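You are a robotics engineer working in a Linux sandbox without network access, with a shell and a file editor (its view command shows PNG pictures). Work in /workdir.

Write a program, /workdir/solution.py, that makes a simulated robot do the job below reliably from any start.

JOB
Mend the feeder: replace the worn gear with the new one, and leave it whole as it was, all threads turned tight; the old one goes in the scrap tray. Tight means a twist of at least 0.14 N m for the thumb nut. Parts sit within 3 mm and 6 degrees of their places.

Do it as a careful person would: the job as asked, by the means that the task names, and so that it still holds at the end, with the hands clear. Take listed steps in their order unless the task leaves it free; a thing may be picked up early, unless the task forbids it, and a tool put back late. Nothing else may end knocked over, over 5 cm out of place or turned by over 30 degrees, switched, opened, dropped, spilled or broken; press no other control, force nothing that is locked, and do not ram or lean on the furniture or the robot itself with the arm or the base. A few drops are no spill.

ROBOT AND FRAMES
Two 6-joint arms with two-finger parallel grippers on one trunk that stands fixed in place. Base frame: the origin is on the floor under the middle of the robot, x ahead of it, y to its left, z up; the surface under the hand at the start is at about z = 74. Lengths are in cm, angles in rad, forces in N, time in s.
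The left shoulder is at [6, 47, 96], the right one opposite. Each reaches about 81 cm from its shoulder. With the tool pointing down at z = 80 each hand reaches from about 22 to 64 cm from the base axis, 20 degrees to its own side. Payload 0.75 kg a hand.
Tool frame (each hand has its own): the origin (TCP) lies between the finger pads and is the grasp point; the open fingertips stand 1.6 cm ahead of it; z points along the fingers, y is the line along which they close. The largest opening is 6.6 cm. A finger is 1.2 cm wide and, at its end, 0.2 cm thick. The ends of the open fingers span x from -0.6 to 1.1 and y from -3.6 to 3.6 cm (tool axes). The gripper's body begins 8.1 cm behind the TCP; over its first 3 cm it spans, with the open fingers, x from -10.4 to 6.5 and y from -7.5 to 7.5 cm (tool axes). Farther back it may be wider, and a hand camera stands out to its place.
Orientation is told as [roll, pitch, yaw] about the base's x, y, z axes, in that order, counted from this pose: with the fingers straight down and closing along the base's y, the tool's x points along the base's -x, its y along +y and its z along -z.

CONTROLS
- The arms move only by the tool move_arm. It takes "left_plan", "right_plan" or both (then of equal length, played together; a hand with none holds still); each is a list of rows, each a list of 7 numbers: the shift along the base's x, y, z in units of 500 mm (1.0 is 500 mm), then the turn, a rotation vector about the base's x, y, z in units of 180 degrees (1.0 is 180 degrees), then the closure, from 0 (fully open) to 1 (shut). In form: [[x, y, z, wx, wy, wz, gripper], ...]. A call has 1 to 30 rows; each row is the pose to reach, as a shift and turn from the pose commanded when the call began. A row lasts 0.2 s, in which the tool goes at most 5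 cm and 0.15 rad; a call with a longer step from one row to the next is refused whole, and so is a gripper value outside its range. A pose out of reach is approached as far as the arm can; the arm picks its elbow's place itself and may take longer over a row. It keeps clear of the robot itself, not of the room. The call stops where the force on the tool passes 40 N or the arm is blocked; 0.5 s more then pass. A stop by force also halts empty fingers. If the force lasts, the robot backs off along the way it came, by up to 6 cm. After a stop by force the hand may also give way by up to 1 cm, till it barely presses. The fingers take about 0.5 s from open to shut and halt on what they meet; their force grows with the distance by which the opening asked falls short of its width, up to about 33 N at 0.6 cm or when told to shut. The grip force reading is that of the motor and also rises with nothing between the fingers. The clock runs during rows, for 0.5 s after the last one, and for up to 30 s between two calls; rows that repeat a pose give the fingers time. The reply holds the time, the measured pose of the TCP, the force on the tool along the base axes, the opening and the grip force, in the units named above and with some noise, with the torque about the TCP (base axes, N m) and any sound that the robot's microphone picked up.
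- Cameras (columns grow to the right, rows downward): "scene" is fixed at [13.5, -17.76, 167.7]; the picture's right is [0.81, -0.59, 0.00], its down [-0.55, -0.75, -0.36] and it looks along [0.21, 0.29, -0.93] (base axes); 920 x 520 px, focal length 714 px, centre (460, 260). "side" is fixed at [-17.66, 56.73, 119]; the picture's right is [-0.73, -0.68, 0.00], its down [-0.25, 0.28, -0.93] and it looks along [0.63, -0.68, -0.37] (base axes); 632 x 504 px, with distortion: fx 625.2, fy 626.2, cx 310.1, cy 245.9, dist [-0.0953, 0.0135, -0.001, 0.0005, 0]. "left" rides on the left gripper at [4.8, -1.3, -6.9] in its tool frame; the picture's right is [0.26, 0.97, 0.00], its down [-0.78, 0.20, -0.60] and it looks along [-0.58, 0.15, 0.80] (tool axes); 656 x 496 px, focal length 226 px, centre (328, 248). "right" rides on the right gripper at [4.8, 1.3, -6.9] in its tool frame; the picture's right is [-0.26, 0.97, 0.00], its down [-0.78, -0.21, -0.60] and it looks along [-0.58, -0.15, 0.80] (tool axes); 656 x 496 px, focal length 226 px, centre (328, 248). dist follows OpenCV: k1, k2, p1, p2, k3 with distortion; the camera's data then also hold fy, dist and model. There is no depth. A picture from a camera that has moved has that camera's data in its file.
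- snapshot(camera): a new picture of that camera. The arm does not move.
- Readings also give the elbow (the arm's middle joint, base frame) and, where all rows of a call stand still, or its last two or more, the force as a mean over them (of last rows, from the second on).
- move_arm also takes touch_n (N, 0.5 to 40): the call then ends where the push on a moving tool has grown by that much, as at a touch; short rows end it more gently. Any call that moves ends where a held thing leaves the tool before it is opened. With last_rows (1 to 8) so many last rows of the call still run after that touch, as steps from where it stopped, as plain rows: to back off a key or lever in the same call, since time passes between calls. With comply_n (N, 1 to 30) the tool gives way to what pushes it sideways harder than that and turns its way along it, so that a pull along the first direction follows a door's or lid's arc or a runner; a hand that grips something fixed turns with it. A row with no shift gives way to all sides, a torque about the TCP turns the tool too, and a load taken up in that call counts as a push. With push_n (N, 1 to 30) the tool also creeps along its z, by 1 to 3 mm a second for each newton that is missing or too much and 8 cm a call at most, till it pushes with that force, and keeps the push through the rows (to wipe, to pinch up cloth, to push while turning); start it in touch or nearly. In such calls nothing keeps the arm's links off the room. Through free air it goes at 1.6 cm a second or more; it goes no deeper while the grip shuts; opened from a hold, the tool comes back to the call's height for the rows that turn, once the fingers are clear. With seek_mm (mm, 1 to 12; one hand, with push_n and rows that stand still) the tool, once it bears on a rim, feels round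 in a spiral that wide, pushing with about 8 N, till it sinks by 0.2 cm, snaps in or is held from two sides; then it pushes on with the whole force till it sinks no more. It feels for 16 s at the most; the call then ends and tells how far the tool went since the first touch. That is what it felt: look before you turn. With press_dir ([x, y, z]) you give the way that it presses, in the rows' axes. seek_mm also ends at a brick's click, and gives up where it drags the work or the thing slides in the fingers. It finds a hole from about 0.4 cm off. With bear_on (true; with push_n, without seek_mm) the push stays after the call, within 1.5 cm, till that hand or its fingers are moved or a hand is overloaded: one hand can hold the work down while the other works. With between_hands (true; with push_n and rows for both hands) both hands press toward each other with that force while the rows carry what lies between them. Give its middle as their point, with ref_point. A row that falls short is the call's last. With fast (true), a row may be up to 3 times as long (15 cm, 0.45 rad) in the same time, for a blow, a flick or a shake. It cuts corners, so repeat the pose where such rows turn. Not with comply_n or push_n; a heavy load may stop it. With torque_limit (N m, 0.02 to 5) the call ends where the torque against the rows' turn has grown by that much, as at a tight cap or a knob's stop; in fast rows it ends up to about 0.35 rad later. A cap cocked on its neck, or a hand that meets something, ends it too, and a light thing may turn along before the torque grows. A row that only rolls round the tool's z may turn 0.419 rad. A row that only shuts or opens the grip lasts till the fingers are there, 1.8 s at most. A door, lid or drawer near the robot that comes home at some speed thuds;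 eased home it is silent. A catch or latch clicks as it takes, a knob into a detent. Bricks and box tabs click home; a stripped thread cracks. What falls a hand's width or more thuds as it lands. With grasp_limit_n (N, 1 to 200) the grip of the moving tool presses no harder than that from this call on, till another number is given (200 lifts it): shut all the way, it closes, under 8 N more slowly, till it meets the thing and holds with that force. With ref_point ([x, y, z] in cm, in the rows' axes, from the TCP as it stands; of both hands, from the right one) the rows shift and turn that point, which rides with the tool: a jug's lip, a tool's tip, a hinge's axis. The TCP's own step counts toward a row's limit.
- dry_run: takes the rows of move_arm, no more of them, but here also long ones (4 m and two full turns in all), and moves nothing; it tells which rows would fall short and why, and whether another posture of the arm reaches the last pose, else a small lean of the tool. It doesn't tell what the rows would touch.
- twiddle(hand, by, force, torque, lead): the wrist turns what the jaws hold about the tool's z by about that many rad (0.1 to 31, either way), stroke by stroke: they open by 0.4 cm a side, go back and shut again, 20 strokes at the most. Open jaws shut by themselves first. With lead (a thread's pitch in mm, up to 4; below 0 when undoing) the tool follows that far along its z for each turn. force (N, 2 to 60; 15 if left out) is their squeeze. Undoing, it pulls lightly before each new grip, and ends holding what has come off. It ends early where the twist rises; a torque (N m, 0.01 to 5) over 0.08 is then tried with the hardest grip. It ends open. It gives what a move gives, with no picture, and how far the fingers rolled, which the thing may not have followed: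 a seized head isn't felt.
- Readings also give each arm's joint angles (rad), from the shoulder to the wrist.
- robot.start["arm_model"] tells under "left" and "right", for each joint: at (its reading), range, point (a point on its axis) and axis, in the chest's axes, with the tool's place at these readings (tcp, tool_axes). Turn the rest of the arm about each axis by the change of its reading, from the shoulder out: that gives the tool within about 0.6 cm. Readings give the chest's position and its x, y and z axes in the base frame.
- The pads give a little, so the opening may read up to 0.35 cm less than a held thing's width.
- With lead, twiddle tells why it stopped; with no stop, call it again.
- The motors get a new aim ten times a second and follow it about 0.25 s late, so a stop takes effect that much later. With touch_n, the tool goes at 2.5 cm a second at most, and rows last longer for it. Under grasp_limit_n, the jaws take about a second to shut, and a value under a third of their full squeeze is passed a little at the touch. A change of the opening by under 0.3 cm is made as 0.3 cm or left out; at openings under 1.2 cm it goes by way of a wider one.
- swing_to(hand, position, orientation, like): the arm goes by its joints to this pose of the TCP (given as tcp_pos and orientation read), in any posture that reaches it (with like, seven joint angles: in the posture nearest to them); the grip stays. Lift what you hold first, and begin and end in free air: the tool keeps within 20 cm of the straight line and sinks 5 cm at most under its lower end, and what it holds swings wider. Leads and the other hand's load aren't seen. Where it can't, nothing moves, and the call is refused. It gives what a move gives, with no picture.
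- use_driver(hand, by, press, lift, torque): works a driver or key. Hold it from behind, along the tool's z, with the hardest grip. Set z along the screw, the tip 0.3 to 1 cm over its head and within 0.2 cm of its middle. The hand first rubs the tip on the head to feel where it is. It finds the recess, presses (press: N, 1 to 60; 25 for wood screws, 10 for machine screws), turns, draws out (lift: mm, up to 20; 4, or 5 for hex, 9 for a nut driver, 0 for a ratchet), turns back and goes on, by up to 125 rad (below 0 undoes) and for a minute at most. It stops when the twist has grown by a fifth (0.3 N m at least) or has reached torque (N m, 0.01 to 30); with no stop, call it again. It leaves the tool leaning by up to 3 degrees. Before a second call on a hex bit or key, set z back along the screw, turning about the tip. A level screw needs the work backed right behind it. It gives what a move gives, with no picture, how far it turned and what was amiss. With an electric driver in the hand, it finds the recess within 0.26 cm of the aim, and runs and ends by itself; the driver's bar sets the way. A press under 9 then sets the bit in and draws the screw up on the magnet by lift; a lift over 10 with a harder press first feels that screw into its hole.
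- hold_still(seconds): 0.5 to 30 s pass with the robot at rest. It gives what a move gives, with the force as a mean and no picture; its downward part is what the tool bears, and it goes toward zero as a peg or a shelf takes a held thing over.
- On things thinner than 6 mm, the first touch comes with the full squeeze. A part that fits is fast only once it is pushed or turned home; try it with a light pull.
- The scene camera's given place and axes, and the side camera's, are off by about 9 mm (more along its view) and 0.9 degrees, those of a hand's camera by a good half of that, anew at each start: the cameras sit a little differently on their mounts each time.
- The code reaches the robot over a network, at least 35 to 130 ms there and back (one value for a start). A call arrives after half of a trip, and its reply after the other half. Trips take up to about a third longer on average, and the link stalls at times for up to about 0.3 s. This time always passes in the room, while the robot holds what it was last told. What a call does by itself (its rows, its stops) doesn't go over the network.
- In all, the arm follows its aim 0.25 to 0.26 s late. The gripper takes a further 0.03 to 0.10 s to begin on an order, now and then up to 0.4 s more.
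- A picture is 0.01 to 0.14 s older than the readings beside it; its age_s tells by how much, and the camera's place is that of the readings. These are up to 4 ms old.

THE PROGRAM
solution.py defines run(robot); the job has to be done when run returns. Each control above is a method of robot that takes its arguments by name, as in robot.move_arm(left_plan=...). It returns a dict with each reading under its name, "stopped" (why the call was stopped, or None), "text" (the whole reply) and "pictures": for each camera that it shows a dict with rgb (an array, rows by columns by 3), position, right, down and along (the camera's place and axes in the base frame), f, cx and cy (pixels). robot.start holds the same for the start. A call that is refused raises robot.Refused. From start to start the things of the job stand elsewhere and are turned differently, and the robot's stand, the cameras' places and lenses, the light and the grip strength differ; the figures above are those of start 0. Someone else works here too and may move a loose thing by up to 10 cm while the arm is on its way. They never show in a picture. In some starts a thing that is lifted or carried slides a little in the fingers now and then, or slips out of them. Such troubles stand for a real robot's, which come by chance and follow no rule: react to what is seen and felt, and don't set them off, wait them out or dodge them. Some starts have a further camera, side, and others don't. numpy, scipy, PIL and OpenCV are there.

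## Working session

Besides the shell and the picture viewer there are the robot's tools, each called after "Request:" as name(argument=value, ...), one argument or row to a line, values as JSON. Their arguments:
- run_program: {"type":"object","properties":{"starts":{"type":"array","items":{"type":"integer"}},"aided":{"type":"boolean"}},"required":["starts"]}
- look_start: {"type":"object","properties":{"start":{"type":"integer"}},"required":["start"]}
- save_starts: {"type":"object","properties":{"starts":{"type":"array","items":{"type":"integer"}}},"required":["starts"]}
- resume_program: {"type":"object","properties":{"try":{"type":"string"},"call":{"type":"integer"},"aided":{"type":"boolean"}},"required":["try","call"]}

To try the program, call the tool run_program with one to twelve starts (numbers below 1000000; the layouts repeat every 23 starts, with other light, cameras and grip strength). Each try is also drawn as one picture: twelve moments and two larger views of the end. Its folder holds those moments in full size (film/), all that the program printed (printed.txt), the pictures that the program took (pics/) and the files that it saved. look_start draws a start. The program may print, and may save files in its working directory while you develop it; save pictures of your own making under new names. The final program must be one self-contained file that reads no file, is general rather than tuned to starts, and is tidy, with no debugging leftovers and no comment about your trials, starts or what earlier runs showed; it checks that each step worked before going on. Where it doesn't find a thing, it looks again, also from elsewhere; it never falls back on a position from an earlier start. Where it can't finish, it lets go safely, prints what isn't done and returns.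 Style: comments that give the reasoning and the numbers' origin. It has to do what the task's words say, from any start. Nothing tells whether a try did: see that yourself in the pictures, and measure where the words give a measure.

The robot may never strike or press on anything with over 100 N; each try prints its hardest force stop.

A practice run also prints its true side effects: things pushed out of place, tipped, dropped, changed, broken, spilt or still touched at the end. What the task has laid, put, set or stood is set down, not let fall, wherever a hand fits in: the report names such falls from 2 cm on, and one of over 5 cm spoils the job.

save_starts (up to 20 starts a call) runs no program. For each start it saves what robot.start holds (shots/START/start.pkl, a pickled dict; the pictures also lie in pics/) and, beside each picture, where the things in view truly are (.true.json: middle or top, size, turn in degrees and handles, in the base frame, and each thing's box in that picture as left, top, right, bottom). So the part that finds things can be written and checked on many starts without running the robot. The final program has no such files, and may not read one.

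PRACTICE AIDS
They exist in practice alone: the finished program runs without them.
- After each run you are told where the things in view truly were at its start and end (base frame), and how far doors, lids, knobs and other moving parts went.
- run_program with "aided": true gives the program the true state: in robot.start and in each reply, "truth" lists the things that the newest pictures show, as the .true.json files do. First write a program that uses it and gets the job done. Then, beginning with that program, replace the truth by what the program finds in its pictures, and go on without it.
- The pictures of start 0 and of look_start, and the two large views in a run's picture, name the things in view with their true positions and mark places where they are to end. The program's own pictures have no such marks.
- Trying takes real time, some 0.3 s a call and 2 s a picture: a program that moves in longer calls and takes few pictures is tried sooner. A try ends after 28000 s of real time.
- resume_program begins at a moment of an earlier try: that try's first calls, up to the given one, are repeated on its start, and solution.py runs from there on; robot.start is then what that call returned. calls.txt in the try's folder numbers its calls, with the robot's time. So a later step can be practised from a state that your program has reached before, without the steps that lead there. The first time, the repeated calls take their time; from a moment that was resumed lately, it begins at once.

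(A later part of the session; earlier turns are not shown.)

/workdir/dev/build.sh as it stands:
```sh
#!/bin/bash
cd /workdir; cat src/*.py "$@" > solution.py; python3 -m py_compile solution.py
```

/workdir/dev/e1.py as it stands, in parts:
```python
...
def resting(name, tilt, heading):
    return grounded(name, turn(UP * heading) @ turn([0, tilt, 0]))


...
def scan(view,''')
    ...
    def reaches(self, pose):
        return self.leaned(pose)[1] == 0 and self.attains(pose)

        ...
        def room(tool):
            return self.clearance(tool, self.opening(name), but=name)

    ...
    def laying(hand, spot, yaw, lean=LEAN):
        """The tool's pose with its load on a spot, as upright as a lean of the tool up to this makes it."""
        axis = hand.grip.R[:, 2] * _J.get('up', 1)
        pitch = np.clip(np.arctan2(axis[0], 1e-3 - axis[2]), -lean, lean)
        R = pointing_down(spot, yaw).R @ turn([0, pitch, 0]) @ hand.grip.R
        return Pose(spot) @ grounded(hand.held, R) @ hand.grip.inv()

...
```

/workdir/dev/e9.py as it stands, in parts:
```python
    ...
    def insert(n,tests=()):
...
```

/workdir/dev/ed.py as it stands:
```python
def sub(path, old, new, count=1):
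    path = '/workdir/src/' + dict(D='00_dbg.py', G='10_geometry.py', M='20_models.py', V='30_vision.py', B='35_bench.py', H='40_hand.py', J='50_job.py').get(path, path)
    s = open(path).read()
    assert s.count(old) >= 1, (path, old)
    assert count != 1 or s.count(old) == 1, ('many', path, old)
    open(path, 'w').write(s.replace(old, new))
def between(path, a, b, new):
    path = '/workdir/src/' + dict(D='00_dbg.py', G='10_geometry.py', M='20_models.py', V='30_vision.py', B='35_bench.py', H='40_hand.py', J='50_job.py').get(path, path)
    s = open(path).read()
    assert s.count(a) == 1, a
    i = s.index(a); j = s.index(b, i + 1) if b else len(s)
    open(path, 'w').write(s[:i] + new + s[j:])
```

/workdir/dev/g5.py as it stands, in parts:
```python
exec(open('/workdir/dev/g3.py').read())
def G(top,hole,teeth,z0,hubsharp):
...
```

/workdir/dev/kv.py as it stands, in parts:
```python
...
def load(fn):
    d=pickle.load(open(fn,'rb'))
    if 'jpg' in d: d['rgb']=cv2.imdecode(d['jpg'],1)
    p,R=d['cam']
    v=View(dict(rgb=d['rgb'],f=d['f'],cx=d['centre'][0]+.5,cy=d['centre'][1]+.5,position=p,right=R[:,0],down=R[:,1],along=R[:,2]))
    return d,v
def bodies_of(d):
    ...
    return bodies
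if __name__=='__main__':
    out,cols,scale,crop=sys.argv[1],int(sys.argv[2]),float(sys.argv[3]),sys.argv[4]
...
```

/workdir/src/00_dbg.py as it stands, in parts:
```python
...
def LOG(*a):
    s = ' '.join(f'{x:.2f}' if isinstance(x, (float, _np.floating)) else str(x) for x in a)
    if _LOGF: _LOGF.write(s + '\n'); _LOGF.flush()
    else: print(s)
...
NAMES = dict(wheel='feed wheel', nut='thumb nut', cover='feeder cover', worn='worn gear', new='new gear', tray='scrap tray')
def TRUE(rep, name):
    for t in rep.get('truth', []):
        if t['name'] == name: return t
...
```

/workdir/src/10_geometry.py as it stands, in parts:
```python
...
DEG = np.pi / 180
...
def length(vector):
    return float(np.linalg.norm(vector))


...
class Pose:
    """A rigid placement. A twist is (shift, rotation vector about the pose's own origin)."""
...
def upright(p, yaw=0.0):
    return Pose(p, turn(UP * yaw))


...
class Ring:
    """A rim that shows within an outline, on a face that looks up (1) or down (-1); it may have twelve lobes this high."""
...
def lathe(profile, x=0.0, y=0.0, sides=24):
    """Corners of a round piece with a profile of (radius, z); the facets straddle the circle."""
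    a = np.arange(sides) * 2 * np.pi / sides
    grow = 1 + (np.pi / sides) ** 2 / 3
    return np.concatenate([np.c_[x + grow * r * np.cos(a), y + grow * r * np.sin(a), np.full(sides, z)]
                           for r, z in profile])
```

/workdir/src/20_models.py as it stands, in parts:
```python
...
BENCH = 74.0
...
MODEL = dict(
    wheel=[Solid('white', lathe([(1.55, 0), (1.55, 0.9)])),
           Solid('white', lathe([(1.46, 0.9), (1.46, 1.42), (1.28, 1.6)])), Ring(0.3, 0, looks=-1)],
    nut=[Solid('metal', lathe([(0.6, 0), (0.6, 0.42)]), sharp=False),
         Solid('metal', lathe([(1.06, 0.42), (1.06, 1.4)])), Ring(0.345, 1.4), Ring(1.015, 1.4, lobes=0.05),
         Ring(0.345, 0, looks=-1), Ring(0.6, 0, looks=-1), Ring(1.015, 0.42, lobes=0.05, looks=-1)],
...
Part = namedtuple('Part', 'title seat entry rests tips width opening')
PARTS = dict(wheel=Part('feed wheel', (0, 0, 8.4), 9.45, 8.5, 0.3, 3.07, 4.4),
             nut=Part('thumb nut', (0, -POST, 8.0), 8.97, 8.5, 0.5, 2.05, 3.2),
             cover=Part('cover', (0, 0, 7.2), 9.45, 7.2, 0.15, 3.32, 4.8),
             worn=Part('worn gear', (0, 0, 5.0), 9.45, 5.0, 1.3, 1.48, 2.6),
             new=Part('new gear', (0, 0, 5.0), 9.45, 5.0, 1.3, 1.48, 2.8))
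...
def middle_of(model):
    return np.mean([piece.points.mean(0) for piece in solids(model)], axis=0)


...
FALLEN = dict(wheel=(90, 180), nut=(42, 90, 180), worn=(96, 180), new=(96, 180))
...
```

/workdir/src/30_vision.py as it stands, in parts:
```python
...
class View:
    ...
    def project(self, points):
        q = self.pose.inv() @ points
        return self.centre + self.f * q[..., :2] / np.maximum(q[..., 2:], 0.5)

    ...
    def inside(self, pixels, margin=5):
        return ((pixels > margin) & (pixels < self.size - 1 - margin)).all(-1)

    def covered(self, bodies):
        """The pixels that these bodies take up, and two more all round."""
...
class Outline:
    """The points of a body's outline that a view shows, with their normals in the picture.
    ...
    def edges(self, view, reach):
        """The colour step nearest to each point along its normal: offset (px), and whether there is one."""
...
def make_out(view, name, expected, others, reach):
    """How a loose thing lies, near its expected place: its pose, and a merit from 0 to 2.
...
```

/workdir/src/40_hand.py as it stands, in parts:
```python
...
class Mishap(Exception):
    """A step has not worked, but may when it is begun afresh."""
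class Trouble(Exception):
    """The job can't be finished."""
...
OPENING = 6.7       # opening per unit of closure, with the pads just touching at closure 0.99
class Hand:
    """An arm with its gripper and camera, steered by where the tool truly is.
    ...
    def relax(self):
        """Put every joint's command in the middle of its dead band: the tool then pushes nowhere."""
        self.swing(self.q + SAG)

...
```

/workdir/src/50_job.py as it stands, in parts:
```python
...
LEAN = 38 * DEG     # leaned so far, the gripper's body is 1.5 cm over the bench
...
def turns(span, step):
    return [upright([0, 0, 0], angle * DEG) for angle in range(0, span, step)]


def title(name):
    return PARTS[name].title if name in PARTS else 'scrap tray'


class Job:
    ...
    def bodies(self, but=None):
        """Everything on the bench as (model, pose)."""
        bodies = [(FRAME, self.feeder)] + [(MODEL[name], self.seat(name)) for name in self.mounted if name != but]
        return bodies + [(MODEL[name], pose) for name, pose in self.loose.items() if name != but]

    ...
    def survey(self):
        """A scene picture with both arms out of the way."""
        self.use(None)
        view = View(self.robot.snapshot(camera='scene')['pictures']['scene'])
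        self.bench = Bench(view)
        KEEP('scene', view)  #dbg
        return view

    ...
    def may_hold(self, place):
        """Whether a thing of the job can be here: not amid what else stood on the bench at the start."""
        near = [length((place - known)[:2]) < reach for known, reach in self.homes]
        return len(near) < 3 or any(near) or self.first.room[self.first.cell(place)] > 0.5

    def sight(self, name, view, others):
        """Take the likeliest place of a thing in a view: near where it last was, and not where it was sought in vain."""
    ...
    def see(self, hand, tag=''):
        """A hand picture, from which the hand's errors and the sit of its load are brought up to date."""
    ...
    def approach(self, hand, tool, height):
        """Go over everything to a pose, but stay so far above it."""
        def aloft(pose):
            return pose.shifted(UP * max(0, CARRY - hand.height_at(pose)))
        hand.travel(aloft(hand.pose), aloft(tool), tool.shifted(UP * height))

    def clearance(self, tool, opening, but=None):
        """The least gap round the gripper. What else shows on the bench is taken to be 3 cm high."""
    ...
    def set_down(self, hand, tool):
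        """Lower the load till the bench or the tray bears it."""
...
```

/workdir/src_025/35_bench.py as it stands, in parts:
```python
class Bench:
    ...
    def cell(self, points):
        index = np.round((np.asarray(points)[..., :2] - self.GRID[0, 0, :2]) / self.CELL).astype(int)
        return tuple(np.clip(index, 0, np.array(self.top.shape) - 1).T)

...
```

```bash
cd /workdir; python3 dev/kv.py v/t4.png 6 1.15 200,80,460,320 $(ls runs/026_start1047/k*_{left,a,look}.pkl runs/026_start1048/k*_{left,a,look}.pkl | sort | grep -E 'wheel|nut' | head -42); for s in 1047 1048; do grep -E '^(PIC|MISHAP|spot|   way|      TRUE)' runs/026_start$s/log.txt | awk '/^PIC/{pic=$2;next} /^      TRUE/{if(p)print "    true", $(NF-7),$(NF-6),$(NF-5),$(NF-4),$(NF-3);p=0;next}{p=/^spot/;print (p?pic:""), substr($0,1,70)}' | grep -B3 -A1 -E 'spot (wheel|nut)' | grep -v '^--' | head -120; done
```

```text
    way wheel 0 0.07 score 0.84 share 0.69 49 22
    way wheel 90 119.35 score 0.70 share 0.50 37 37
    way wheel 180 0.07 score 0.63 share 0.52 45 41
k007_wheel_left spot wheel 1.53 tilt 0.00 [-12.07 -11.05  -0.07] moved [-0.   -0.12 -0
    true -0.07] yaw -89.00 tilt 0
    way wheel 0 0.07 score 0.95 share 0.82 51 11
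    way wheel 90 168.51 score 0.69 share 0.45 28 34
    way wheel 180 0.07 score 0.72 share 0.62 46 28
k008_wheel_a spot wheel 1.77 tilt 0.00 [-12.28 -10.87  -0.13] moved [-0.21  0.18 -0
    true -0.13] yaw -89.00 tilt 0
    way wheel 0 0.07 score 0.80 share 0.78 57 16
    way wheel 90 139.89 score 0.66 share 0.47 36 40
    way wheel 180 0.07 score 0.62 share 0.55 48 40
k009_wheel_b spot wheel 1.59 tilt 0.00 [-12.2  -10.84  -0.22] moved [ 0.07  0.03 -0
    true -0.22] yaw -89.00 tilt 0
    way wheel 0 -0.40 score 0.57 share 0.65 48 26
    way wheel 90 153.11 score 0.61 share 0.43 36 47
    way wheel 180 -0.40 score 0.46 share 0.40 36 54
k011_wheel_left spot wheel 1.22 tilt 0.00 [-7.08 13.18  0.04] moved [ 0.07 -0.9   0.04
    true 0.04] yaw -99.00 tilt 0
    way wheel 0 -0.40 score 0.68 share 0.65 55 29
    way wheel 90 97.24 score 0.71 share 0.59 50 35
    way wheel 180 -0.40 score 0.54 share 0.43 42 56
k016_wheel_a spot wheel 1.34 tilt 0.00 [-7.07 13.1  -0.01] moved [ 0.02 -0.08 -0.04
    true -0.01] yaw -99.00 tilt 0
    way wheel 0 -0.40 score 0.65 share 0.67 56 27
    way wheel 90 115.72 score 0.58 share 0.46 39 45
    way wheel 180 -0.40 score 0.49 share 0.48 48 52
k017_wheel_b spot wheel 1.33 tilt 0.00 [-7.08 12.98 -0.05] moved [-0.01 -0.12 -0.04
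    true -0.05] yaw -99.00 tilt 0
    way wheel 0 1.02 score 0.35 share 0.17 8 38
    way wheel 90 104.13 score 0.37 share 0.13 6 39
    way wheel 180 1.02 score 0.28 share 0.12 7 50
k019_wheel_left spot wheel 0.52 tilt 0.00 [-11.37  17.31  -0.  ] moved [-1.29 -1.81 -0
    true ] yaw 117.00 tilt 180
    way nut 42 -70.85 score 0.55 share 0.48 45 49
    way nut 90 0.86 score 0.54 share 0.51 18 17
    way nut 180 3.90 score 0.54 share 0.60 50 34
k023_nut_left spot nut 1.70 tilt 0.00 [-12.08 -10.03  -0.06] moved [ 0.04 -0.07 -0.0
    true -0.07] yaw -180.00 tilt 0
    way nut 42 -137.85 score 0.64 share 0.65 36 19
    way nut 90 131.12 score 0.61 share 0.56 25 20
    way nut 180 3.90 score 0.68 share 0.52 40 37
k024_nut_a spot nut 1.80 tilt 0.00 [-12.14  -9.99  -0.04] moved [-0.07  0.04  0.0
    true -0.05] yaw -180.00 tilt 0
    way nut 42 34.45 score 0.59 share 0.60 27 18
    way nut 90 127.10 score 0.60 share 0.50 22 22
    way nut 180 3.90 score 0.60 share 0.56 73 58
k025_nut_b spot nut 1.69 tilt 0.00 [-12.14 -10.01  -0.04] moved [ 0.   -0.02  0. 
    true -0.05] yaw -180.00 tilt 0
    way nut 42 77.96 score 0.72 share 0.61 30 19
    way nut 90 47.18 score 0.67 share 0.55 18 15
    way nut 180 -27.57 score 0.58 share 0.61 46 30
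k027_nut_left spot nut 1.67 tilt 0.00 [-13.92  16.91  -0.01] moved [ 0.34  1.53 -0.0
    true -0.02] yaw 58.00 tilt 0
    way nut 42 -103.00 score 0.79 share 0.56 22 17
    way nut 90 -163.86 score 0.64 share 0.43 52 68
    way nut 180 -27.57 score 0.71 share 0.53 40 36
k032_nut_a spot nut 1.84 tilt 0.00 [-13.87  16.94   0.04] moved [0.05 0.04 0.06]
    true 0.03] yaw 58.00 tilt 0
    way nut 42 -100.07 score 0.85 share 0.52 70 65
    way nut 90 -176.46 score 0.68 share 0.64 29 16
    way nut 180 -27.57 score 0.76 share 0.53 70 62
k033_nut_b spot nut 1.94 tilt 0.00 [-13.84  16.94   0.06] moved [ 0.03 -0.01  0.0
    true 0.05] yaw 58.00 tilt 0
    way nut 42 154.79 score 0.83 share 0.61 31 20
    way nut 90 -121.70 score 0.75 share 0.52 17 16
    way nut 180 114.30 score 0.83 share 0.63 51 30
k035_nut_left spot nut 2.00 tilt 0.00 [-2.19  9.55  0.03] moved [-0.95 -0.65  0.03]
    true 0.02] yaw -167.00 tilt 0
    way nut 42 46.29 score 0.77 share 0.91 43 4
    way nut 90 -147.56 score 0.80 share 0.70 21 9
    way nut 180 114.30 score 0.84 share 0.69 52 23
k040_nut_a spot nut 1.96 tilt 0.00 [-2.22  9.55 -0.02] moved [-0.04 -0.   -0.05]
    true -0.03] yaw -167.00 tilt 0
    way nut 42 101.33 score 0.69 share 0.88 52 7
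    way nut 90 -102.92 score 0.69 share 0.49 19 20
    way nut 180 114.30 score 0.80 share 0.68 65 31
k041_nut_b spot nut 1.90 tilt 0.00 [-2.22  9.56 -0.04] moved [ 0.01  0.01 -0.02]
    true -0.05] yaw -167.00 tilt 0
    way nut 42 -86.61 score 0.73 share 0.53 21 19
    way nut 90 152.15 score 0.67 share 0.54 22 19
    way nut 180 3.19 score 0.65 share 0.59 42 29
k043_nut_left spot nut 1.24 tilt 180.00 [-13.15  19.27   1.42] moved [ 0.13 -0.86  1
    true -0.37] yaw -46.00 tilt 90
    way nut 42 104.01 score 0.30 share 0.00 0 0
    way nut 90 124.05 score 0.54 share 0.06 1 15
    way nut 180 3.19 score 0.21 share 0.12 2 14
k048_nut_a spot nut 0.30 tilt 42.00 [-15.81  18.93   1.42] moved [-2.65 -0.34 -0.
    true 1.23] yaw 33.00 tilt 0
    way wheel 0 -0.10 score 0.93 share 0.75 43 14
    way wheel 90 94.43 score 0.87 share 0.66 38 20
    way wheel 180 -0.10 score 0.67 share 0.64 45 25
k007_wheel_left spot wheel 1.69 tilt 0.00 [-11.05  -3.63  -0.07] moved [-0.1  -0.02 -0
    true -0.07] yaw -91.00 tilt 0
    way wheel 0 -0.10 score 1.00 share 0.74 37 13
    way wheel 90 -163.19 score 0.70 share 0.50 25 25
    way wheel 180 -0.10 score 0.73 share 0.65 40 22
k008_wheel_a spot wheel 1.74 tilt 0.00 [-11.01  -3.48  -0.11] moved [ 0.04  0.15 -0
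    true -0.11] yaw -91.00 tilt 0
    way wheel 0 -0.10 score 0.98 share 0.76 45 14
    way wheel 90 -121.48 score 0.69 share 0.44 26 33
    way wheel 180 -0.10 score 0.67 share 0.68 49 23
k009_wheel_b spot wheel 1.74 tilt 0.00 [-11.03  -3.48  -0.18] moved [-0.02 -0.   -0
    true -0.18] yaw -91.00 tilt 0
    way wheel 0 86.25 score 0.27 share 0.11 8 68
    way wheel 90 99.64 score 0.31 share 0.16 12 63
    way wheel 180 86.25 score 0.28 share 0.11 10 82
k011_wheel_left spot wheel 0.47 tilt 90.00 [ -5.07 -15.87   1.46] moved [-1.17 -1.22  
    true 0.66] yaw -161.00 tilt 180
    way nut 42 88.49 score 0.71 share 0.91 39 4
    way nut 90 46.85 score 0.65 share 0.59 41 28
    way nut 180 -6.82 score 0.67 share 0.60 41 27
k015_nut_left spot nut 1.62 tilt 42.00 [-10.04  -3.45   0.39] moved [-0.07 -0.75  0.
    true 0.21] yaw 80.00 tilt 0
    way nut 42 138.48 score 0.85 share 0.54 22 19
    way nut 90 157.15 score 0.90 share 0.69 18 8
    way nut 180 88.49 score 0.86 share 0.67 42 21
k016_nut_a spot nut 2.00 tilt 0.00 [-10.01  -2.55   0.01] moved [ 0.02  0.9  -0.3
    true ] yaw 80.00 tilt 0
    way nut 42 53.63 score 0.82 share 1.00 41 0
    way nut 90 -78.71 score 0.89 share 0.67 18 9
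    way nut 180 88.49 score 0.86 share 0.68 43 20
k017_nut_a spot nut 1.82 tilt 42.00 [-10.44  -3.16   0.49] moved [-0.43 -0.6   0.
    true 0.31] yaw 80.00 tilt 0
    way nut 42 25.05 score 0.73 share 0.55 28 23
    way nut 90 132.29 score 0.68 share 0.70 23 10
    way nut 180 53.63 score 0.69 share 0.61 38 24
k018_nut_a spot nut 1.76 tilt 0.00 [-10.06  -2.61   0.05] moved [ 0.38  0.55 -0.4
    true 0.04] yaw 80.00 tilt 0ls: cannot access 'runs/026_start1048/k*_look.pkl': No such file or directory
```

View /workdir/v/t4.png

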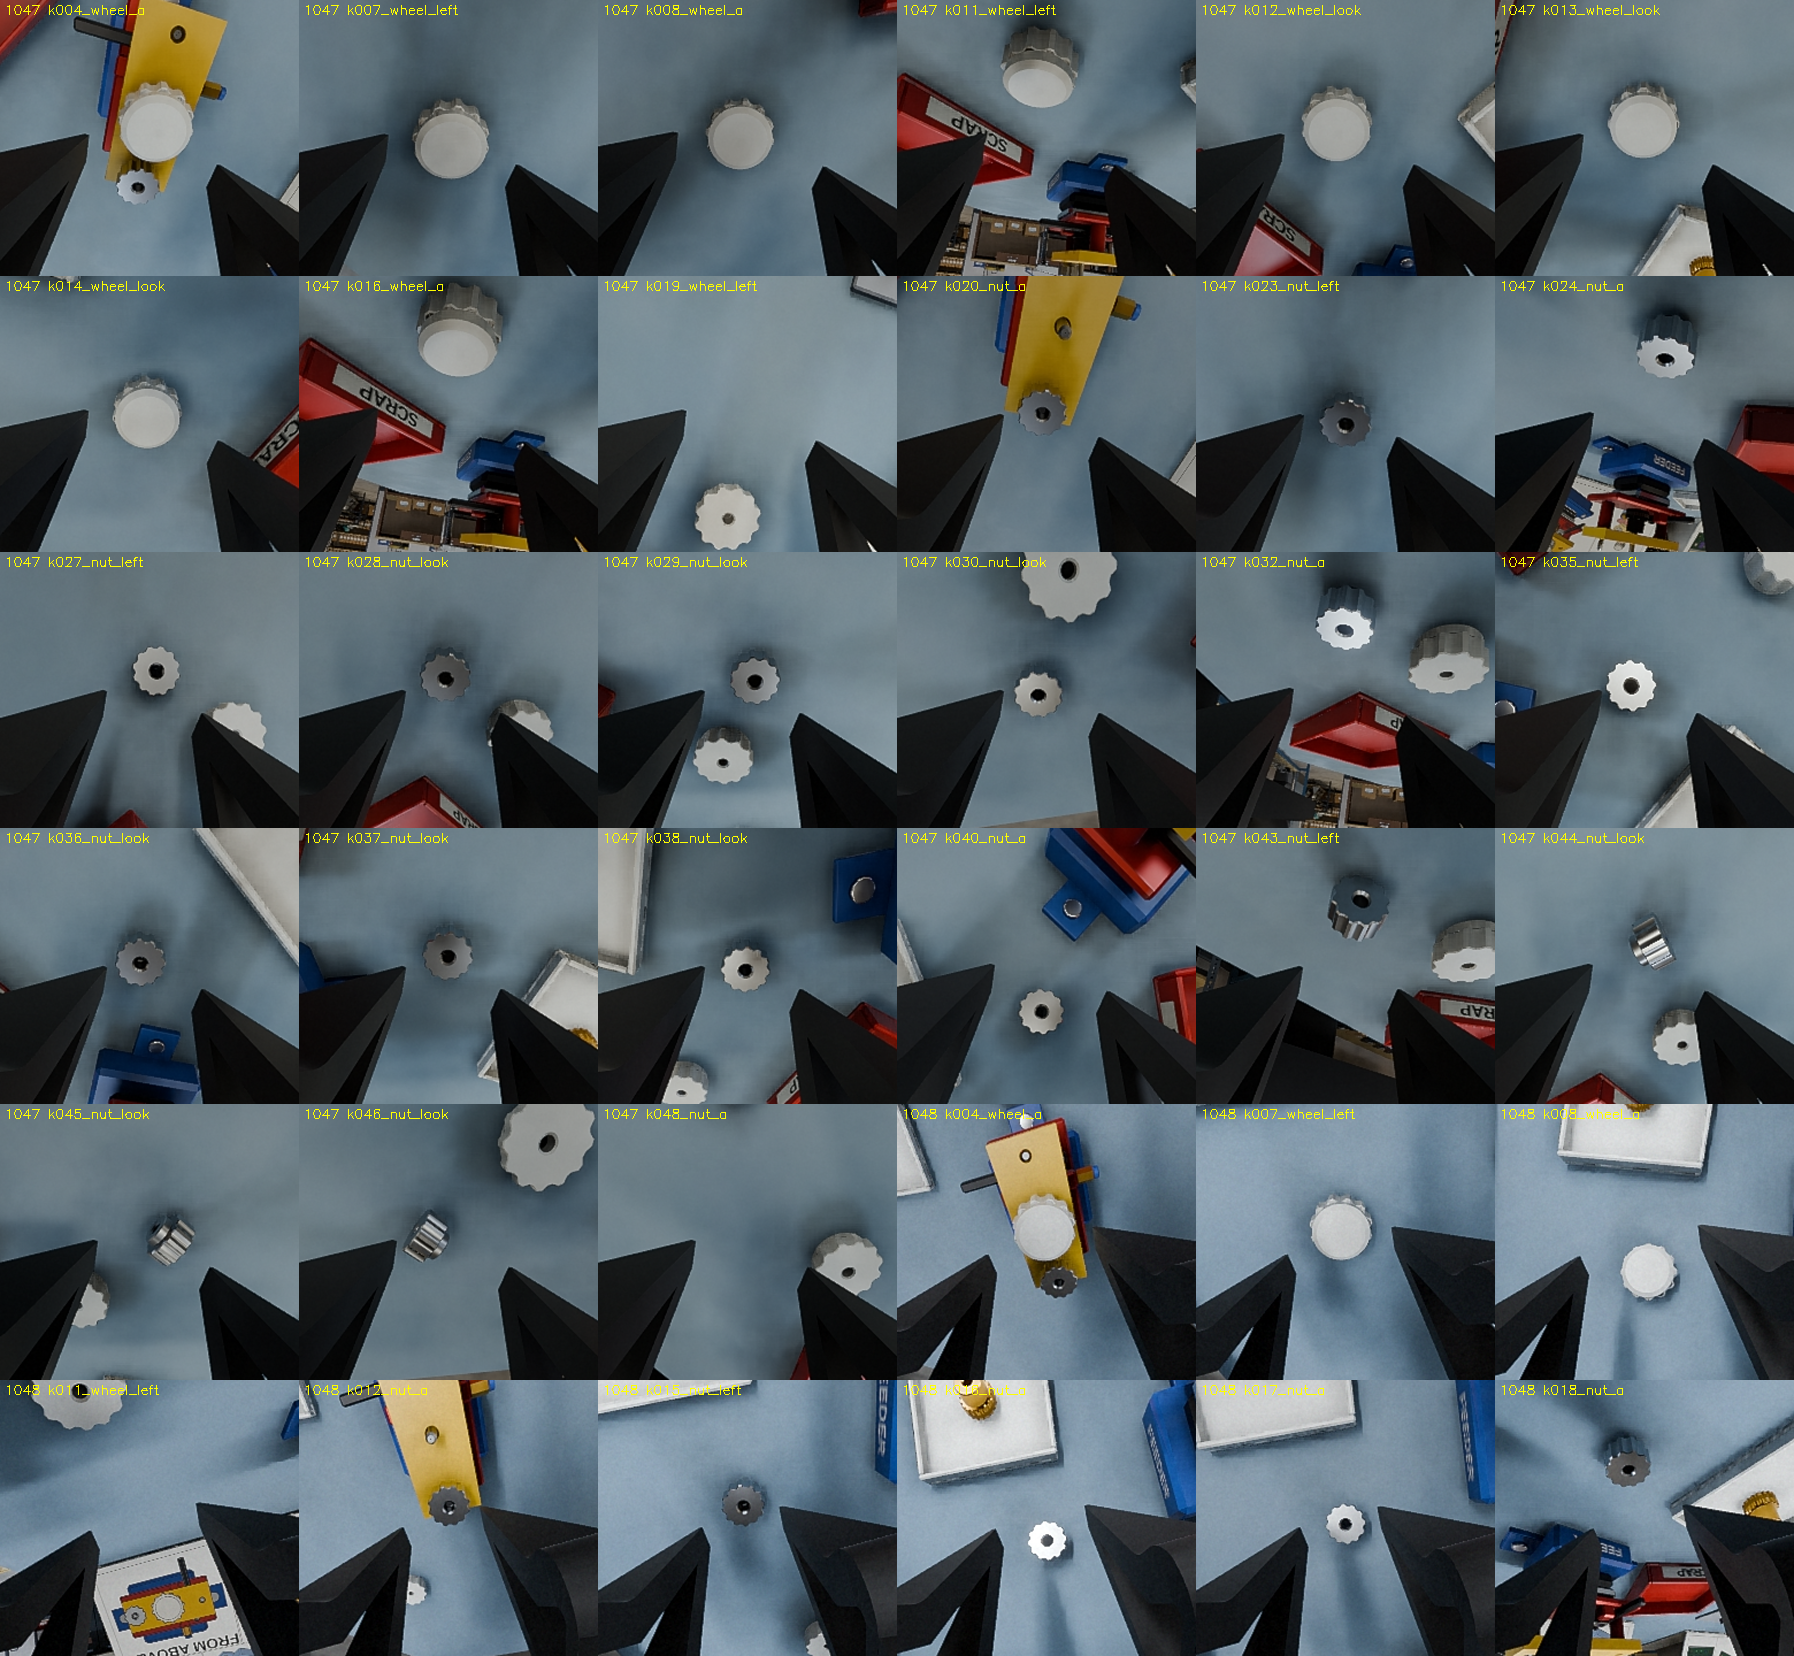

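```bash
cd /workdir; cd dev; python3 - <<'E'
from ed import sub
sub('M', "nut=(42, 90, 180)", "nut=(90, 180)")
E
cat > c1.py <<'E'
"""c1.py out globs: features of make_out on stored pictures"""
import sys, os; sys.path.insert(0,'/workdir/dev')
args=sys.argv[1:]
import kv; from kv import *
from multiprocessing import Pool
def one(fn):
    d,v=load(fn)
    tag=os.path.basename(fn)[5:-4]; name=tag.split('_')[0]
    if name not in FALLEN or d.get('held') or name in d['on'] or not d.get('truth'): return
    t=TRUE(d,NAMES[name])
    if not t: return
    F=Pose(*d['F']); c=np.array(t['centre'])
    cov=[x for x in pickle.load(open(glob.glob(os.path.dirname(fn)+'/k001*')[0],'rb'))['truth'] if x['name']=='feed wheel'][0]['centre']
    c=c+F.p-[round(cov[0]),round(cov[1]),74]
    half=dict(wheel=.8,nut=.69,worn=.99,new=.99)[name] if t['tilt']<30 or t['tilt']>150 else dict(wheel=1.55,nut=1.06,worn=1,new=1)[name]
    ground=74+(0.4 if c[2]-half>74.25 else 0)
    if c[2]-half>75 or not v.inside(v.project(c),30) or length(c-v.pose.p)>20: return
    d['loose'].pop(name,None)
    rows=[]; kv.LOG=lambda *a: rows.append(a)
    pose,merit=make_out(v,name,upright([c[0]+.3,c[1]-.3,ground]),bodies_of(d),30)
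    return fn,name,t['tilt'],pose.tilt/DEG,merit,pose@middle_of(MODEL[name])-c,[r[2:] for r in rows]
if __name__=='__main__':
    fs=[f for g in args[1:] for f in sorted(glob.glob(g)) if f.endswith(('_a.pkl','_b.pkl','_left.pkl','_look.pkl'))]
    with Pool(2) as p: res=[r for r in p.map(one,fs,8) if r]
    pickle.dump(res,open(args[0],'wb'))
    for fn,name,t,est,merit,err,rows in res:
        if abs(t-est)>20 or t>20 or merit<1.25:
            print('BAD' if abs(t-est)>20 else '   ',fn[5:-4].replace('_start',' '),t,f'{est:.0f} {merit:.2f}',err.round(1),' | '.join(f'{r[0]}: {r[3]:.2f} {r[5]:.2f} {r[6]}/{r[7]}' for r in rows))
    print(len(res))
E
cd ..; export OMP_NUM_THREADS=1; time python3 dev/c1.py /tmp/c1.pkl 'runs/026*/k*' 'runs/025_start1035/k03[0-7]*' 'runs/025_start1041/k0[23]*' 'runs/025_start1044/k04*'
```

```text
BAD 026 1047/k013_wheel_look 0 180 1.34 [-0.1  0.2 -0.2] 0: 0.85 0.67 43/21 | 90: 0.77 0.58 39/28 | 180: 0.68 0.66 52/27
    026 1047/k019_wheel_left 180 180 1.68 [ 0.   0.2 -0.1] 0: 0.96 0.66 37/19 | 90: 0.82 0.62 37/23 | 180: 1.00 0.68 47/22
    026 1047/k043_nut_left 90 90 1.56 [-0.1 -0.1 -0. ] 0: 0.60 0.47 26/29 | 90: 0.69 0.87 48/7 | 180: 0.65 0.64 44/25
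BAD 026 1047/k044_nut_look 90 180 1.34 [ 0.1  0.1 -0.3] 0: 0.63 0.53 26/23 | 90: 0.73 0.80 28/7 | 180: 0.69 0.65 51/28
    026 1047/k045_nut_look 90 90 1.51 [-0.   0.  -0.1] 0: 0.70 0.69 33/15 | 90: 0.71 0.80 80/20 | 180: 0.69 0.68 52/24
    026 1047/k046_nut_look 90 90 1.51 [ 0.3  0.5 -0.1] 0: 0.63 0.65 31/17 | 90: 0.75 0.76 26/8 | 180: 0.66 0.62 47/29
    026 1047/k060_worn_left 103 96 1.78 [ 0.  -0.  -0.1] 0: 0.68 0.56 38/30 | 96: 0.90 0.89 62/8 | 180: 0.76 0.57 40/30
    026 1047/k061_worn_look 103 96 1.92 [ 0.   0.  -0.1] 0: 0.79 0.50 23/23 | 96: 0.96 0.96 49/2 | 180: 0.81 0.54 26/22
    026 1047/k062_worn_look 103 96 1.79 [0.  0.1 0.1] 0: 0.69 0.52 24/22 | 96: 0.94 0.85 45/8 | 180: 0.72 0.51 25/24
    026 1047/k063_worn_look 103 96 1.87 [-0.1  0.1 -0.1] 0: 0.62 0.54 25/21 | 96: 0.89 0.98 52/1 | 180: 0.61 0.40 19/28
    026 1047/k065_worn_a 103 96 1.93 [ 0.   0.1 -0. ] 0: 0.83 0.51 24/23 | 96: 0.97 0.96 51/2 | 180: 0.83 0.48 23/25
    026 1047/k066_worn_a 103 96 1.30 [ 0.  -0.   0.1] 0: 0.63 0.45 30/37 | 96: 0.74 0.56 37/29 | 180: 0.73 0.42 29/40
    026 1047/k067_worn_b 103 96 1.28 [-0.  -0.3  0.2] 0: 0.52 0.30 21/50 | 96: 0.70 0.58 41/30 | 180: 0.67 0.42 33/45
    026 1047/k069_worn_left 180 180 1.75 [0.1 0.2 0.1] 0: 0.62 0.59 23/16 | 96: 0.62 0.50 19/19 | 180: 0.88 0.87 33/5
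    026 1047/k070_worn_look 180 180 1.81 [0.1 0.2 0.1] 0: 0.75 0.62 30/18 | 96: 0.72 0.48 26/28 | 180: 0.93 0.88 43/6
    026 1047/k071_worn_look 180 180 1.87 [0.1 0.2 0.1] 0: 0.77 0.60 28/19 | 96: 0.71 0.49 26/27 | 180: 0.92 0.96 45/2
    026 1047/k072_worn_look 180 180 1.81 [0.  0.2 0.1] 0: 0.73 0.61 28/18 | 96: 0.68 0.42 21/29 | 180: 0.96 0.85 39/7
    026 1047/k074_worn_a 180 180 1.88 [0.1 0.1 0.1] 0: 0.73 0.47 28/31 | 96: 0.80 0.64 39/22 | 180: 0.92 0.95 59/3
    026 1047/k075_worn_b 180 180 1.74 [0.1 0.1 0.1] 0: 0.66 0.48 31/33 | 96: 0.76 0.71 45/18 | 180: 0.83 0.91 60/6
    026 1047/k077_worn_left 90 96 1.42 [-0.   0.3 -0.1] 0: 0.79 0.53 16/14 | 96: 0.81 0.61 22/14 | 180: 0.72 0.32 10/21
    026 1047/k078_worn_a 90 96 1.73 [-0.  0.  0.] 0: 0.83 0.63 40/23 | 96: 0.89 0.84 52/10 | 180: 0.82 0.74 48/17
    026 1047/k079_worn_b 90 96 1.66 [0.  0.1 0.1] 0: 0.73 0.55 35/29 | 96: 0.83 0.83 50/10 | 180: 0.74 0.59 39/27
    026 1047/k089_new_left 103 96 1.77 [ 0.1  0.1 -0.1] 0: 0.64 0.61 31/20 | 96: 0.85 0.93 38/3 | 180: 0.57 0.50 18/18
BAD 026 1047/k090_new_look 103 0 1.36 [-0.  -0.1  0. ] 0: 0.71 0.65 56/30 | 96: 0.74 0.69 46/21 | 180: 0.65 0.48 31/33
    026 1047/k091_new_look 103 96 1.55 [0.1 0.1 0. ] 0: 0.58 0.46 40/47 | 96: 0.76 0.79 42/11 | 180: 0.58 0.48 30/32
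    026 1047/k092_new_look 103 96 1.68 [-0.1  0.1  0. ] 0: 0.66 0.52 44/40 | 96: 0.72 0.96 48/2 | 180: 0.67 0.52 32/29
    026 1047/k094_new_a 103 96 1.42 [-0.1  0.1 -0. ] 0: 0.69 0.60 52/34 | 96: 0.71 0.71 47/19 | 180: 0.63 0.52 33/30
    026 1047/k095_new_a 103 96 1.49 [-0.  -0.   0.1] 0: 0.76 0.62 64/39 | 96: 0.67 0.83 62/13 | 180: 0.54 0.47 35/40
    026 1047/k096_new_b 103 96 1.38 [0.  0.1 0.1] 0: 0.64 0.50 58/58 | 96: 0.66 0.72 60/23 | 180: 0.59 0.41 35/50
    026 1048/k011_wheel_left 180 180 1.48 [ 0.1  0.1 -0.3] 0: 0.77 0.62 60/37 | 90: 0.66 0.51 49/48 | 180: 0.76 0.72 79/31
    025 1035/k030_new_a 103 96 1.75 [ 0.   0.1 -0.1] 0: 0.77 0.72 54/21 | 96: 0.85 0.90 52/6 | 180: 0.78 0.56 30/24
    025 1035/k031_new_b 103 96 1.73 [ 0.   0.1 -0. ] 0: 0.71 0.52 45/42 | 96: 0.86 0.87 61/9 | 180: 0.77 0.61 39/25
    025 1035/k033_new_a 90 96 1.66 [0.1 0.2 0.1] 0: 0.65 0.63 48/28 | 96: 0.80 0.85 70/12 | 180: 0.67 0.67 36/18
    025 1035/k034_new_b 90 96 1.63 [0.1 0.2 0.2] 0: 0.70 0.44 40/50 | 96: 0.75 0.88 87/12 | 180: 0.74 0.66 42/22
    025 1035/k036_new_a 90 96 1.72 [0.1 0.2 0.1] 0: 0.70 0.58 44/32 | 96: 0.80 0.93 74/6 | 180: 0.63 0.64 34/19
    025 1035/k037_new_b 90 96 1.65 [0.  0.2 0.1] 0: 0.66 0.58 52/37 | 96: 0.71 0.94 93/6 | 180: 0.67 0.61 39/25
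    025 1041/k026_worn_a 90 96 1.93 [-0.5  0.  -0. ] 0: 0.83 0.61 25/16 | 96: 0.93 1.00 48/0 | 180: 0.84 0.48 20/22
    025 1041/k027_worn_b 90 96 1.87 [-0.5  0.  -0. ] 0: 0.76 0.59 30/21 | 96: 0.90 0.97 57/2 | 180: 0.74 0.57 30/23
    025 1041/k029_worn_a 103 96 1.96 [-0.5 -0.  -0. ] 0: 0.85 0.60 25/17 | 96: 0.98 0.98 47/1 | 180: 0.83 0.68 28/13
    025 1041/k030_worn_b 103 96 1.89 [-0.6 -0.  -0. ] 0: 0.75 0.30 15/35 | 96: 0.96 0.93 53/4 | 180: 0.79 0.54 28/24
    025 1041/k032_worn_a 103 96 2.00 [-0.5  0.  -0. ] 0: 0.86 0.62 26/16 | 96: 1.00 1.00 47/0 | 180: 0.84 0.63 27/16
    025 1041/k033_worn_b 103 96 1.90 [-0.5  0.1  0. ] 0: 0.73 0.56 28/22 | 96: 0.96 0.95 55/3 | 180: 0.74 0.48 25/27
    025 1041/k035_worn_a 103 96 1.93 [-0.5 -0.  -0. ] 0: 0.81 0.49 21/22 | 96: 0.97 0.96 48/2 | 180: 0.82 0.55 24/20
    025 1041/k036_worn_b 103 96 1.93 [-0.5  0.   0. ] 0: 0.80 0.50 25/25 | 96: 0.96 0.96 54/2 | 180: 0.79 0.57 31/23
    025 1041/k038_worn_a 103 96 1.97 [-0.5 -0.  -0. ] 0: 0.83 0.52 22/20 | 96: 0.99 0.98 47/1 | 180: 0.83 0.64 28/16
    025 1041/k039_worn_b 103 96 1.91 [-0.5 -0.   0. ] 0: 0.80 0.46 23/27 | 96: 0.95 0.96 55/2 | 180: 0.79 0.52 27/25
    025 1044/k041_nut_a 180 180 1.80 [-0.1  0.   0.2] 0: 0.96 0.98 46/1 | 90: 0.86 0.82 27/6 | 180: 0.94 0.86 65/11
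    025 1044/k042_nut_b 180 180 1.74 [-0.1  0.   0.2] 0: 0.89 0.92 49/4 | 90: 0.82 0.81 30/7 | 180: 0.91 0.83 73/15
91
real	0m9.877s
user	0m18.095s
sys	0m0.890s
```

```bash
cd /workdir; cat > dev/c2.py <<'E'
"""c2.py out cols half files: zoom on the part with the best fit of the true class"""
import sys, os; sys.path.insert(0,'/workdir/dev')
args=sys.argv[1:]
import kv, c1; from kv import *
ims=[]; half=int(args[2]); S=360//(2*half)+1
for fn in args[3:]:
    fits=[]; real=kv.fit_part
    def spy(*a): fits.append(real(*a)); return fits[-1]
    kv.fit_part=spy; r=c1.one(fn); kv.fit_part=real
    d,v=load(fn); name=r[1]
    fit=fits[int(np.argmin(np.abs(np.array((0,*FALLEN[name]))-r[2])))]
    d['loose'].pop(name,None)
    u=v.project(fit.pose@middle_of(MODEL[name])).round().astype(int)-half
    im=cv2.resize(np.pad(d['rgb'],((99,99),(99,99),(0,0)))[99+u[1]:99+u[1]+2*half,99+u[0]:99+u[0]+2*half],None,fx=S,fy=S,interpolation=cv2.INTER_CUBIC)
    o=Outline(v,MODEL[name],fit.pose,bodies_of(d)); off,there=o.edges(v,1.5)
    for p,g in zip(o.pixels,there&(abs(off)<1)): cv2.circle(im,tuple(np.round((p+.5-u)*S-.5).astype(int).tolist()),1,(0,255,0) if g else (255,0,0),-1)
    cv2.putText(im,fn[-20:-4]+f' {fit.share:.2f}',(4,14),0,0.45,(255,255,0),1); ims.append(im)
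c=int(args[1])
while len(ims)%c: ims.append(ims[0]*0)
cv2.imwrite(args[0],np.vstack([np.hstack(ims[i:i+c]) for i in range(0,len(ims),c)])[...,::-1])
E
R=runs/026_start1047; python3 dev/c2.py v/t5.png 4 48 $R/k009* $R/k013* $R/k016* $R/k017* $R/k019* runs/026_start1048/k011* runs/025_start1044/k042* $R/k043* $R/k044* $R/k045* $R/k090* $R/k067*
```

```text
(no output)
```

View /workdir/v/t5.png

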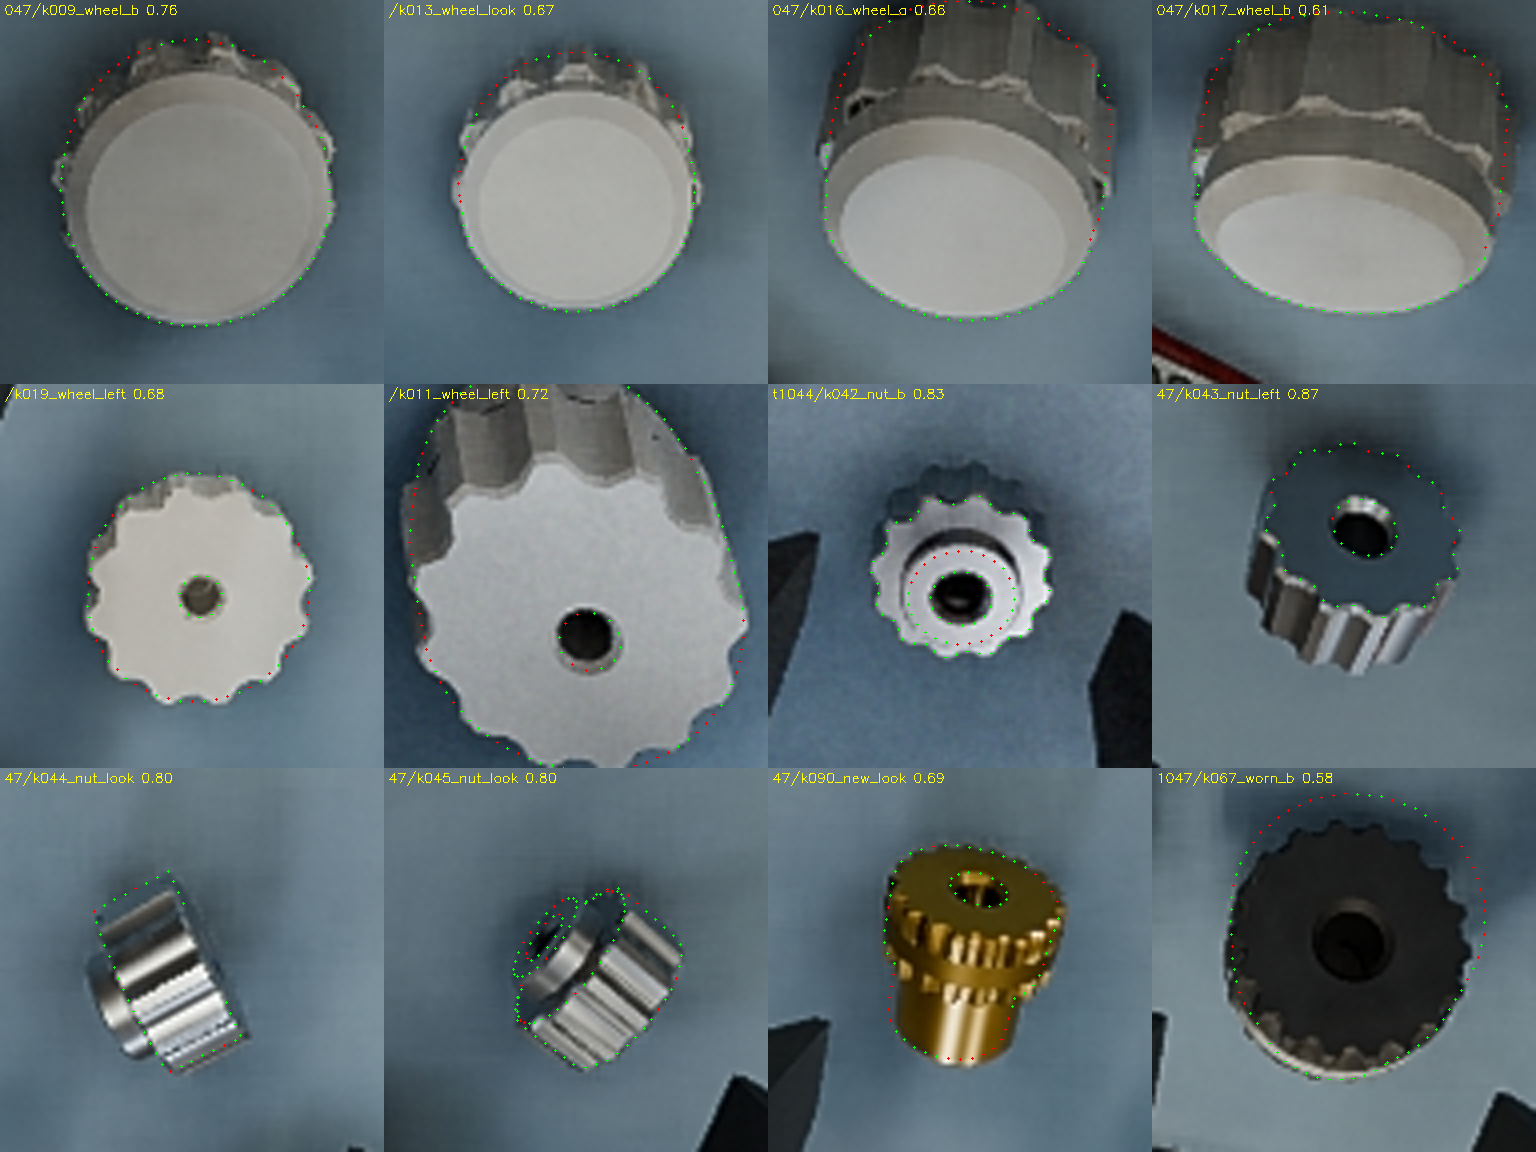

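```bash
cd /workdir; cd dev; cat > e2.py <<'E'
from ed import sub, between
sub('M', "Ring(0.6, 0, looks=-1)", "Ring(0.63, 0, looks=-1)")
sub('M', "lathe([(0.6, 0), (0.6, 0.42)]), sharp=False)", "lathe([(0.65, 0), (0.65, 0.42)]))")
sub('M', "Ring(0.3, 0, looks=-1)],", "\n           Ring(0.29, 0, looks=-1), Ring(1.53, 0, lobes=0.07, looks=-1)],")
sub('V', '''        view, keep = copy.copy(self), ~self.covered(bodies)
''', '''        return self.only(~self.covered(bodies))

    def changed_since(self, earlier):
        """The same view with only what has changed. Grain makes up to 7 levels, the arms' shadows some more."""
        gain = np.median(self.smooth / (earlier.smooth + 1), axis=(0, 1))
        changed = np.linalg.norm(self.smooth - gain * earlier.smooth, axis=2) > 25
        return self.only(cv2.dilate(changed.astype(np.uint8), np.ones((5, 5))) > 0)

    def only(self, keep):
        view = copy.copy(self)
''')
between('J', "    def sight(self, name", "        merit, pose = max(found", '''    def sight(self, name, view, others, earlier=None):
        """Take the likeliest place of a thing in a view: near where it last was, and not where it was sought in vain.

        What was not there in an earlier view is likelier still, and may be lying on its side.
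        """
        last, rests = self.last_seen.get(name, self.feeder.p), turns(dict(tray=90, cover=180).get(name, 1), 10)
        found = scan(view, self.bench, MODEL[name], rests, others)
        if earlier:
            rests += [resting(name, np.pi / 2, rest.yaw) for rest in turns(360, 30) if name in FALLEN]
            found += [(merit + 0.15, pose) for merit, pose in scan(view.changed_since(earlier), self.bench, MODEL[name], rests, others)]
        found = [(merit - np.interp(length((pose.p - last)[:2]), [0, 20, 60], [0, 0.08, 1])
                  - 0.15 * sum(length((pose.p - place)[:2]) < 1.5 for place in self.mistaken), pose)
                 for merit, pose in found if self.may_hold(pose.p)]
''')
sub('J', '''            return False
        around = pose @''', '''            return False
        pose = upright([*(pose @ middle_of(MODEL[name]))[:2], BENCH], pose.yaw)
        around = pose @''')
sub('J', "        self.loose[name] = upright(pose.p, pose.yaw)\n        if name in ('tray'", "        self.loose[name] = pose\n        if name in ('tray'")
sub('J', "if self.sight(name, self.survey(), self.bodies()):", "if self.sight(name, self.survey(), self.bodies(), self.first_view):")
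sub('J', "self.first, self.homes = self.bench, [(self.feeder.p, 11)]", "self.first_view, self.first, self.homes = view, self.bench, [(self.feeder.p, 11)]")
sub('J', "name + '_left'), name, 25)", "name + '_left'), name, 45)")
between('J', "        spots = grid[np.argsort(cost)[:160:4]", "        raise Trouble('there is no room on the bench')", '''        spots = grid[np.argsort(cost)[:240:4] if hand.holds_fallen else np.argsort(cost)[:40]]
        yaws = self.across + np.array(sorted(range(-150, 181, 30), key=lambda angle: (angle % 90 > 0, abs(angle)))) * DEG
        twice = hand.grip.tilt < 115 * DEG
        for margin, lean, again in ((2.0, LEAN, twice), (0.7, LEAN, twice), (0.7, LEAN, False), (0.7, 0.7 * LEAN, False)):
            for yaw, spot in product(yaws, spots):
                tools = [self.laying(hand, spot, yaw, lean)]
                if again:
                    tools.append(self.laying(hand, spot, yaw + np.pi, 0.75 * lean))
                if all(self.clearance(tool, PARTS[name].opening) > margin and hand.reaches(tool) for tool in tools):
                    LOG('lay', name, spot - self.feeder.p, yaw / DEG, 'lean', 180 - tools[0].tilt / DEG, 'tilt', (tools[0] @ hand.grip).tilt / DEG, 'margin', margin, again, 'room', self.bench.room[self.bench.cell(spot)])  #dbg
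                    self.approach(hand, tools[0], 2.5)
                    self.see(hand, name + '_lay')
                    return self.set_down(hand, self.laying(hand, spot, yaw, lean))
''')
sub('J', " * _J.get('up', 1))\n", ")\n")
sub('J', "hand.grip.R[:, 2] * _J.get('up', 1)", "hand.grip.R[:, 2]")
sub('J', "tries[words, name] > 8", "tries[words, name] > 12")
sub('V', "    _, merit, pose = max(tries, key=itemgetter(0))\n", """    _, merit, pose = max(tries, key=itemgetter(0))
    if _J.get('guided') and name in FALLEN and TRUE(dict(truth=_J['truth']), NAMES[name]):  #dbg
        _, merit, pose = min(tries, key=lambda t: abs(t[2].tilt / DEG - TRUE(dict(truth=_J['truth']), NAMES[name])['tilt']))  #dbg
""")
E
python3 e2.py; cat > x_drop.py <<'E'


# dev: drop what is carried, now and then
_J['guided'] = GUIDED
_play, _drops, _rng = Hand.play, [], []
def _play_and_drop(self, rows, **options):
    if not _rng:
        _rng.append(np.random.default_rng(int(abs(self.robot.start['left_tcp_pos'][0] * 1e3 + self.robot.start['right_tcp_pos'][1] * 1e5))))
    rng = _rng[0]
    if self.held and len(rows) > 7 and not options and self.held not in _drops and rng.random() < 0.55 and length(rows[-1][:3]) > 0.1:
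        k = int(rng.integers(3, len(rows) - 2))
        self.closure = max(0.0, 0.99 - (self.width + 1.2) / OPENING)
        rows = rows[:k] + [row[:6] + [self.closure] for row in rows[k:k + 3]]
        name, self.held = self.held, None
        _drops.append(name)
        _play(self, rows)
        self.relax()
        LOG('DROP', name, self.pose.p - _J['job'].feeder.p)
        raise Mishap(f'the {title(name)} was dropped')
    return _play(self, rows, **options)
Hand.play = _play_and_drop
E
sed 's/GUIDED/True/' x_drop.py > /tmp/x_drop.py; ./build.sh /tmp/x_drop.py
```

```text
(no output)
```

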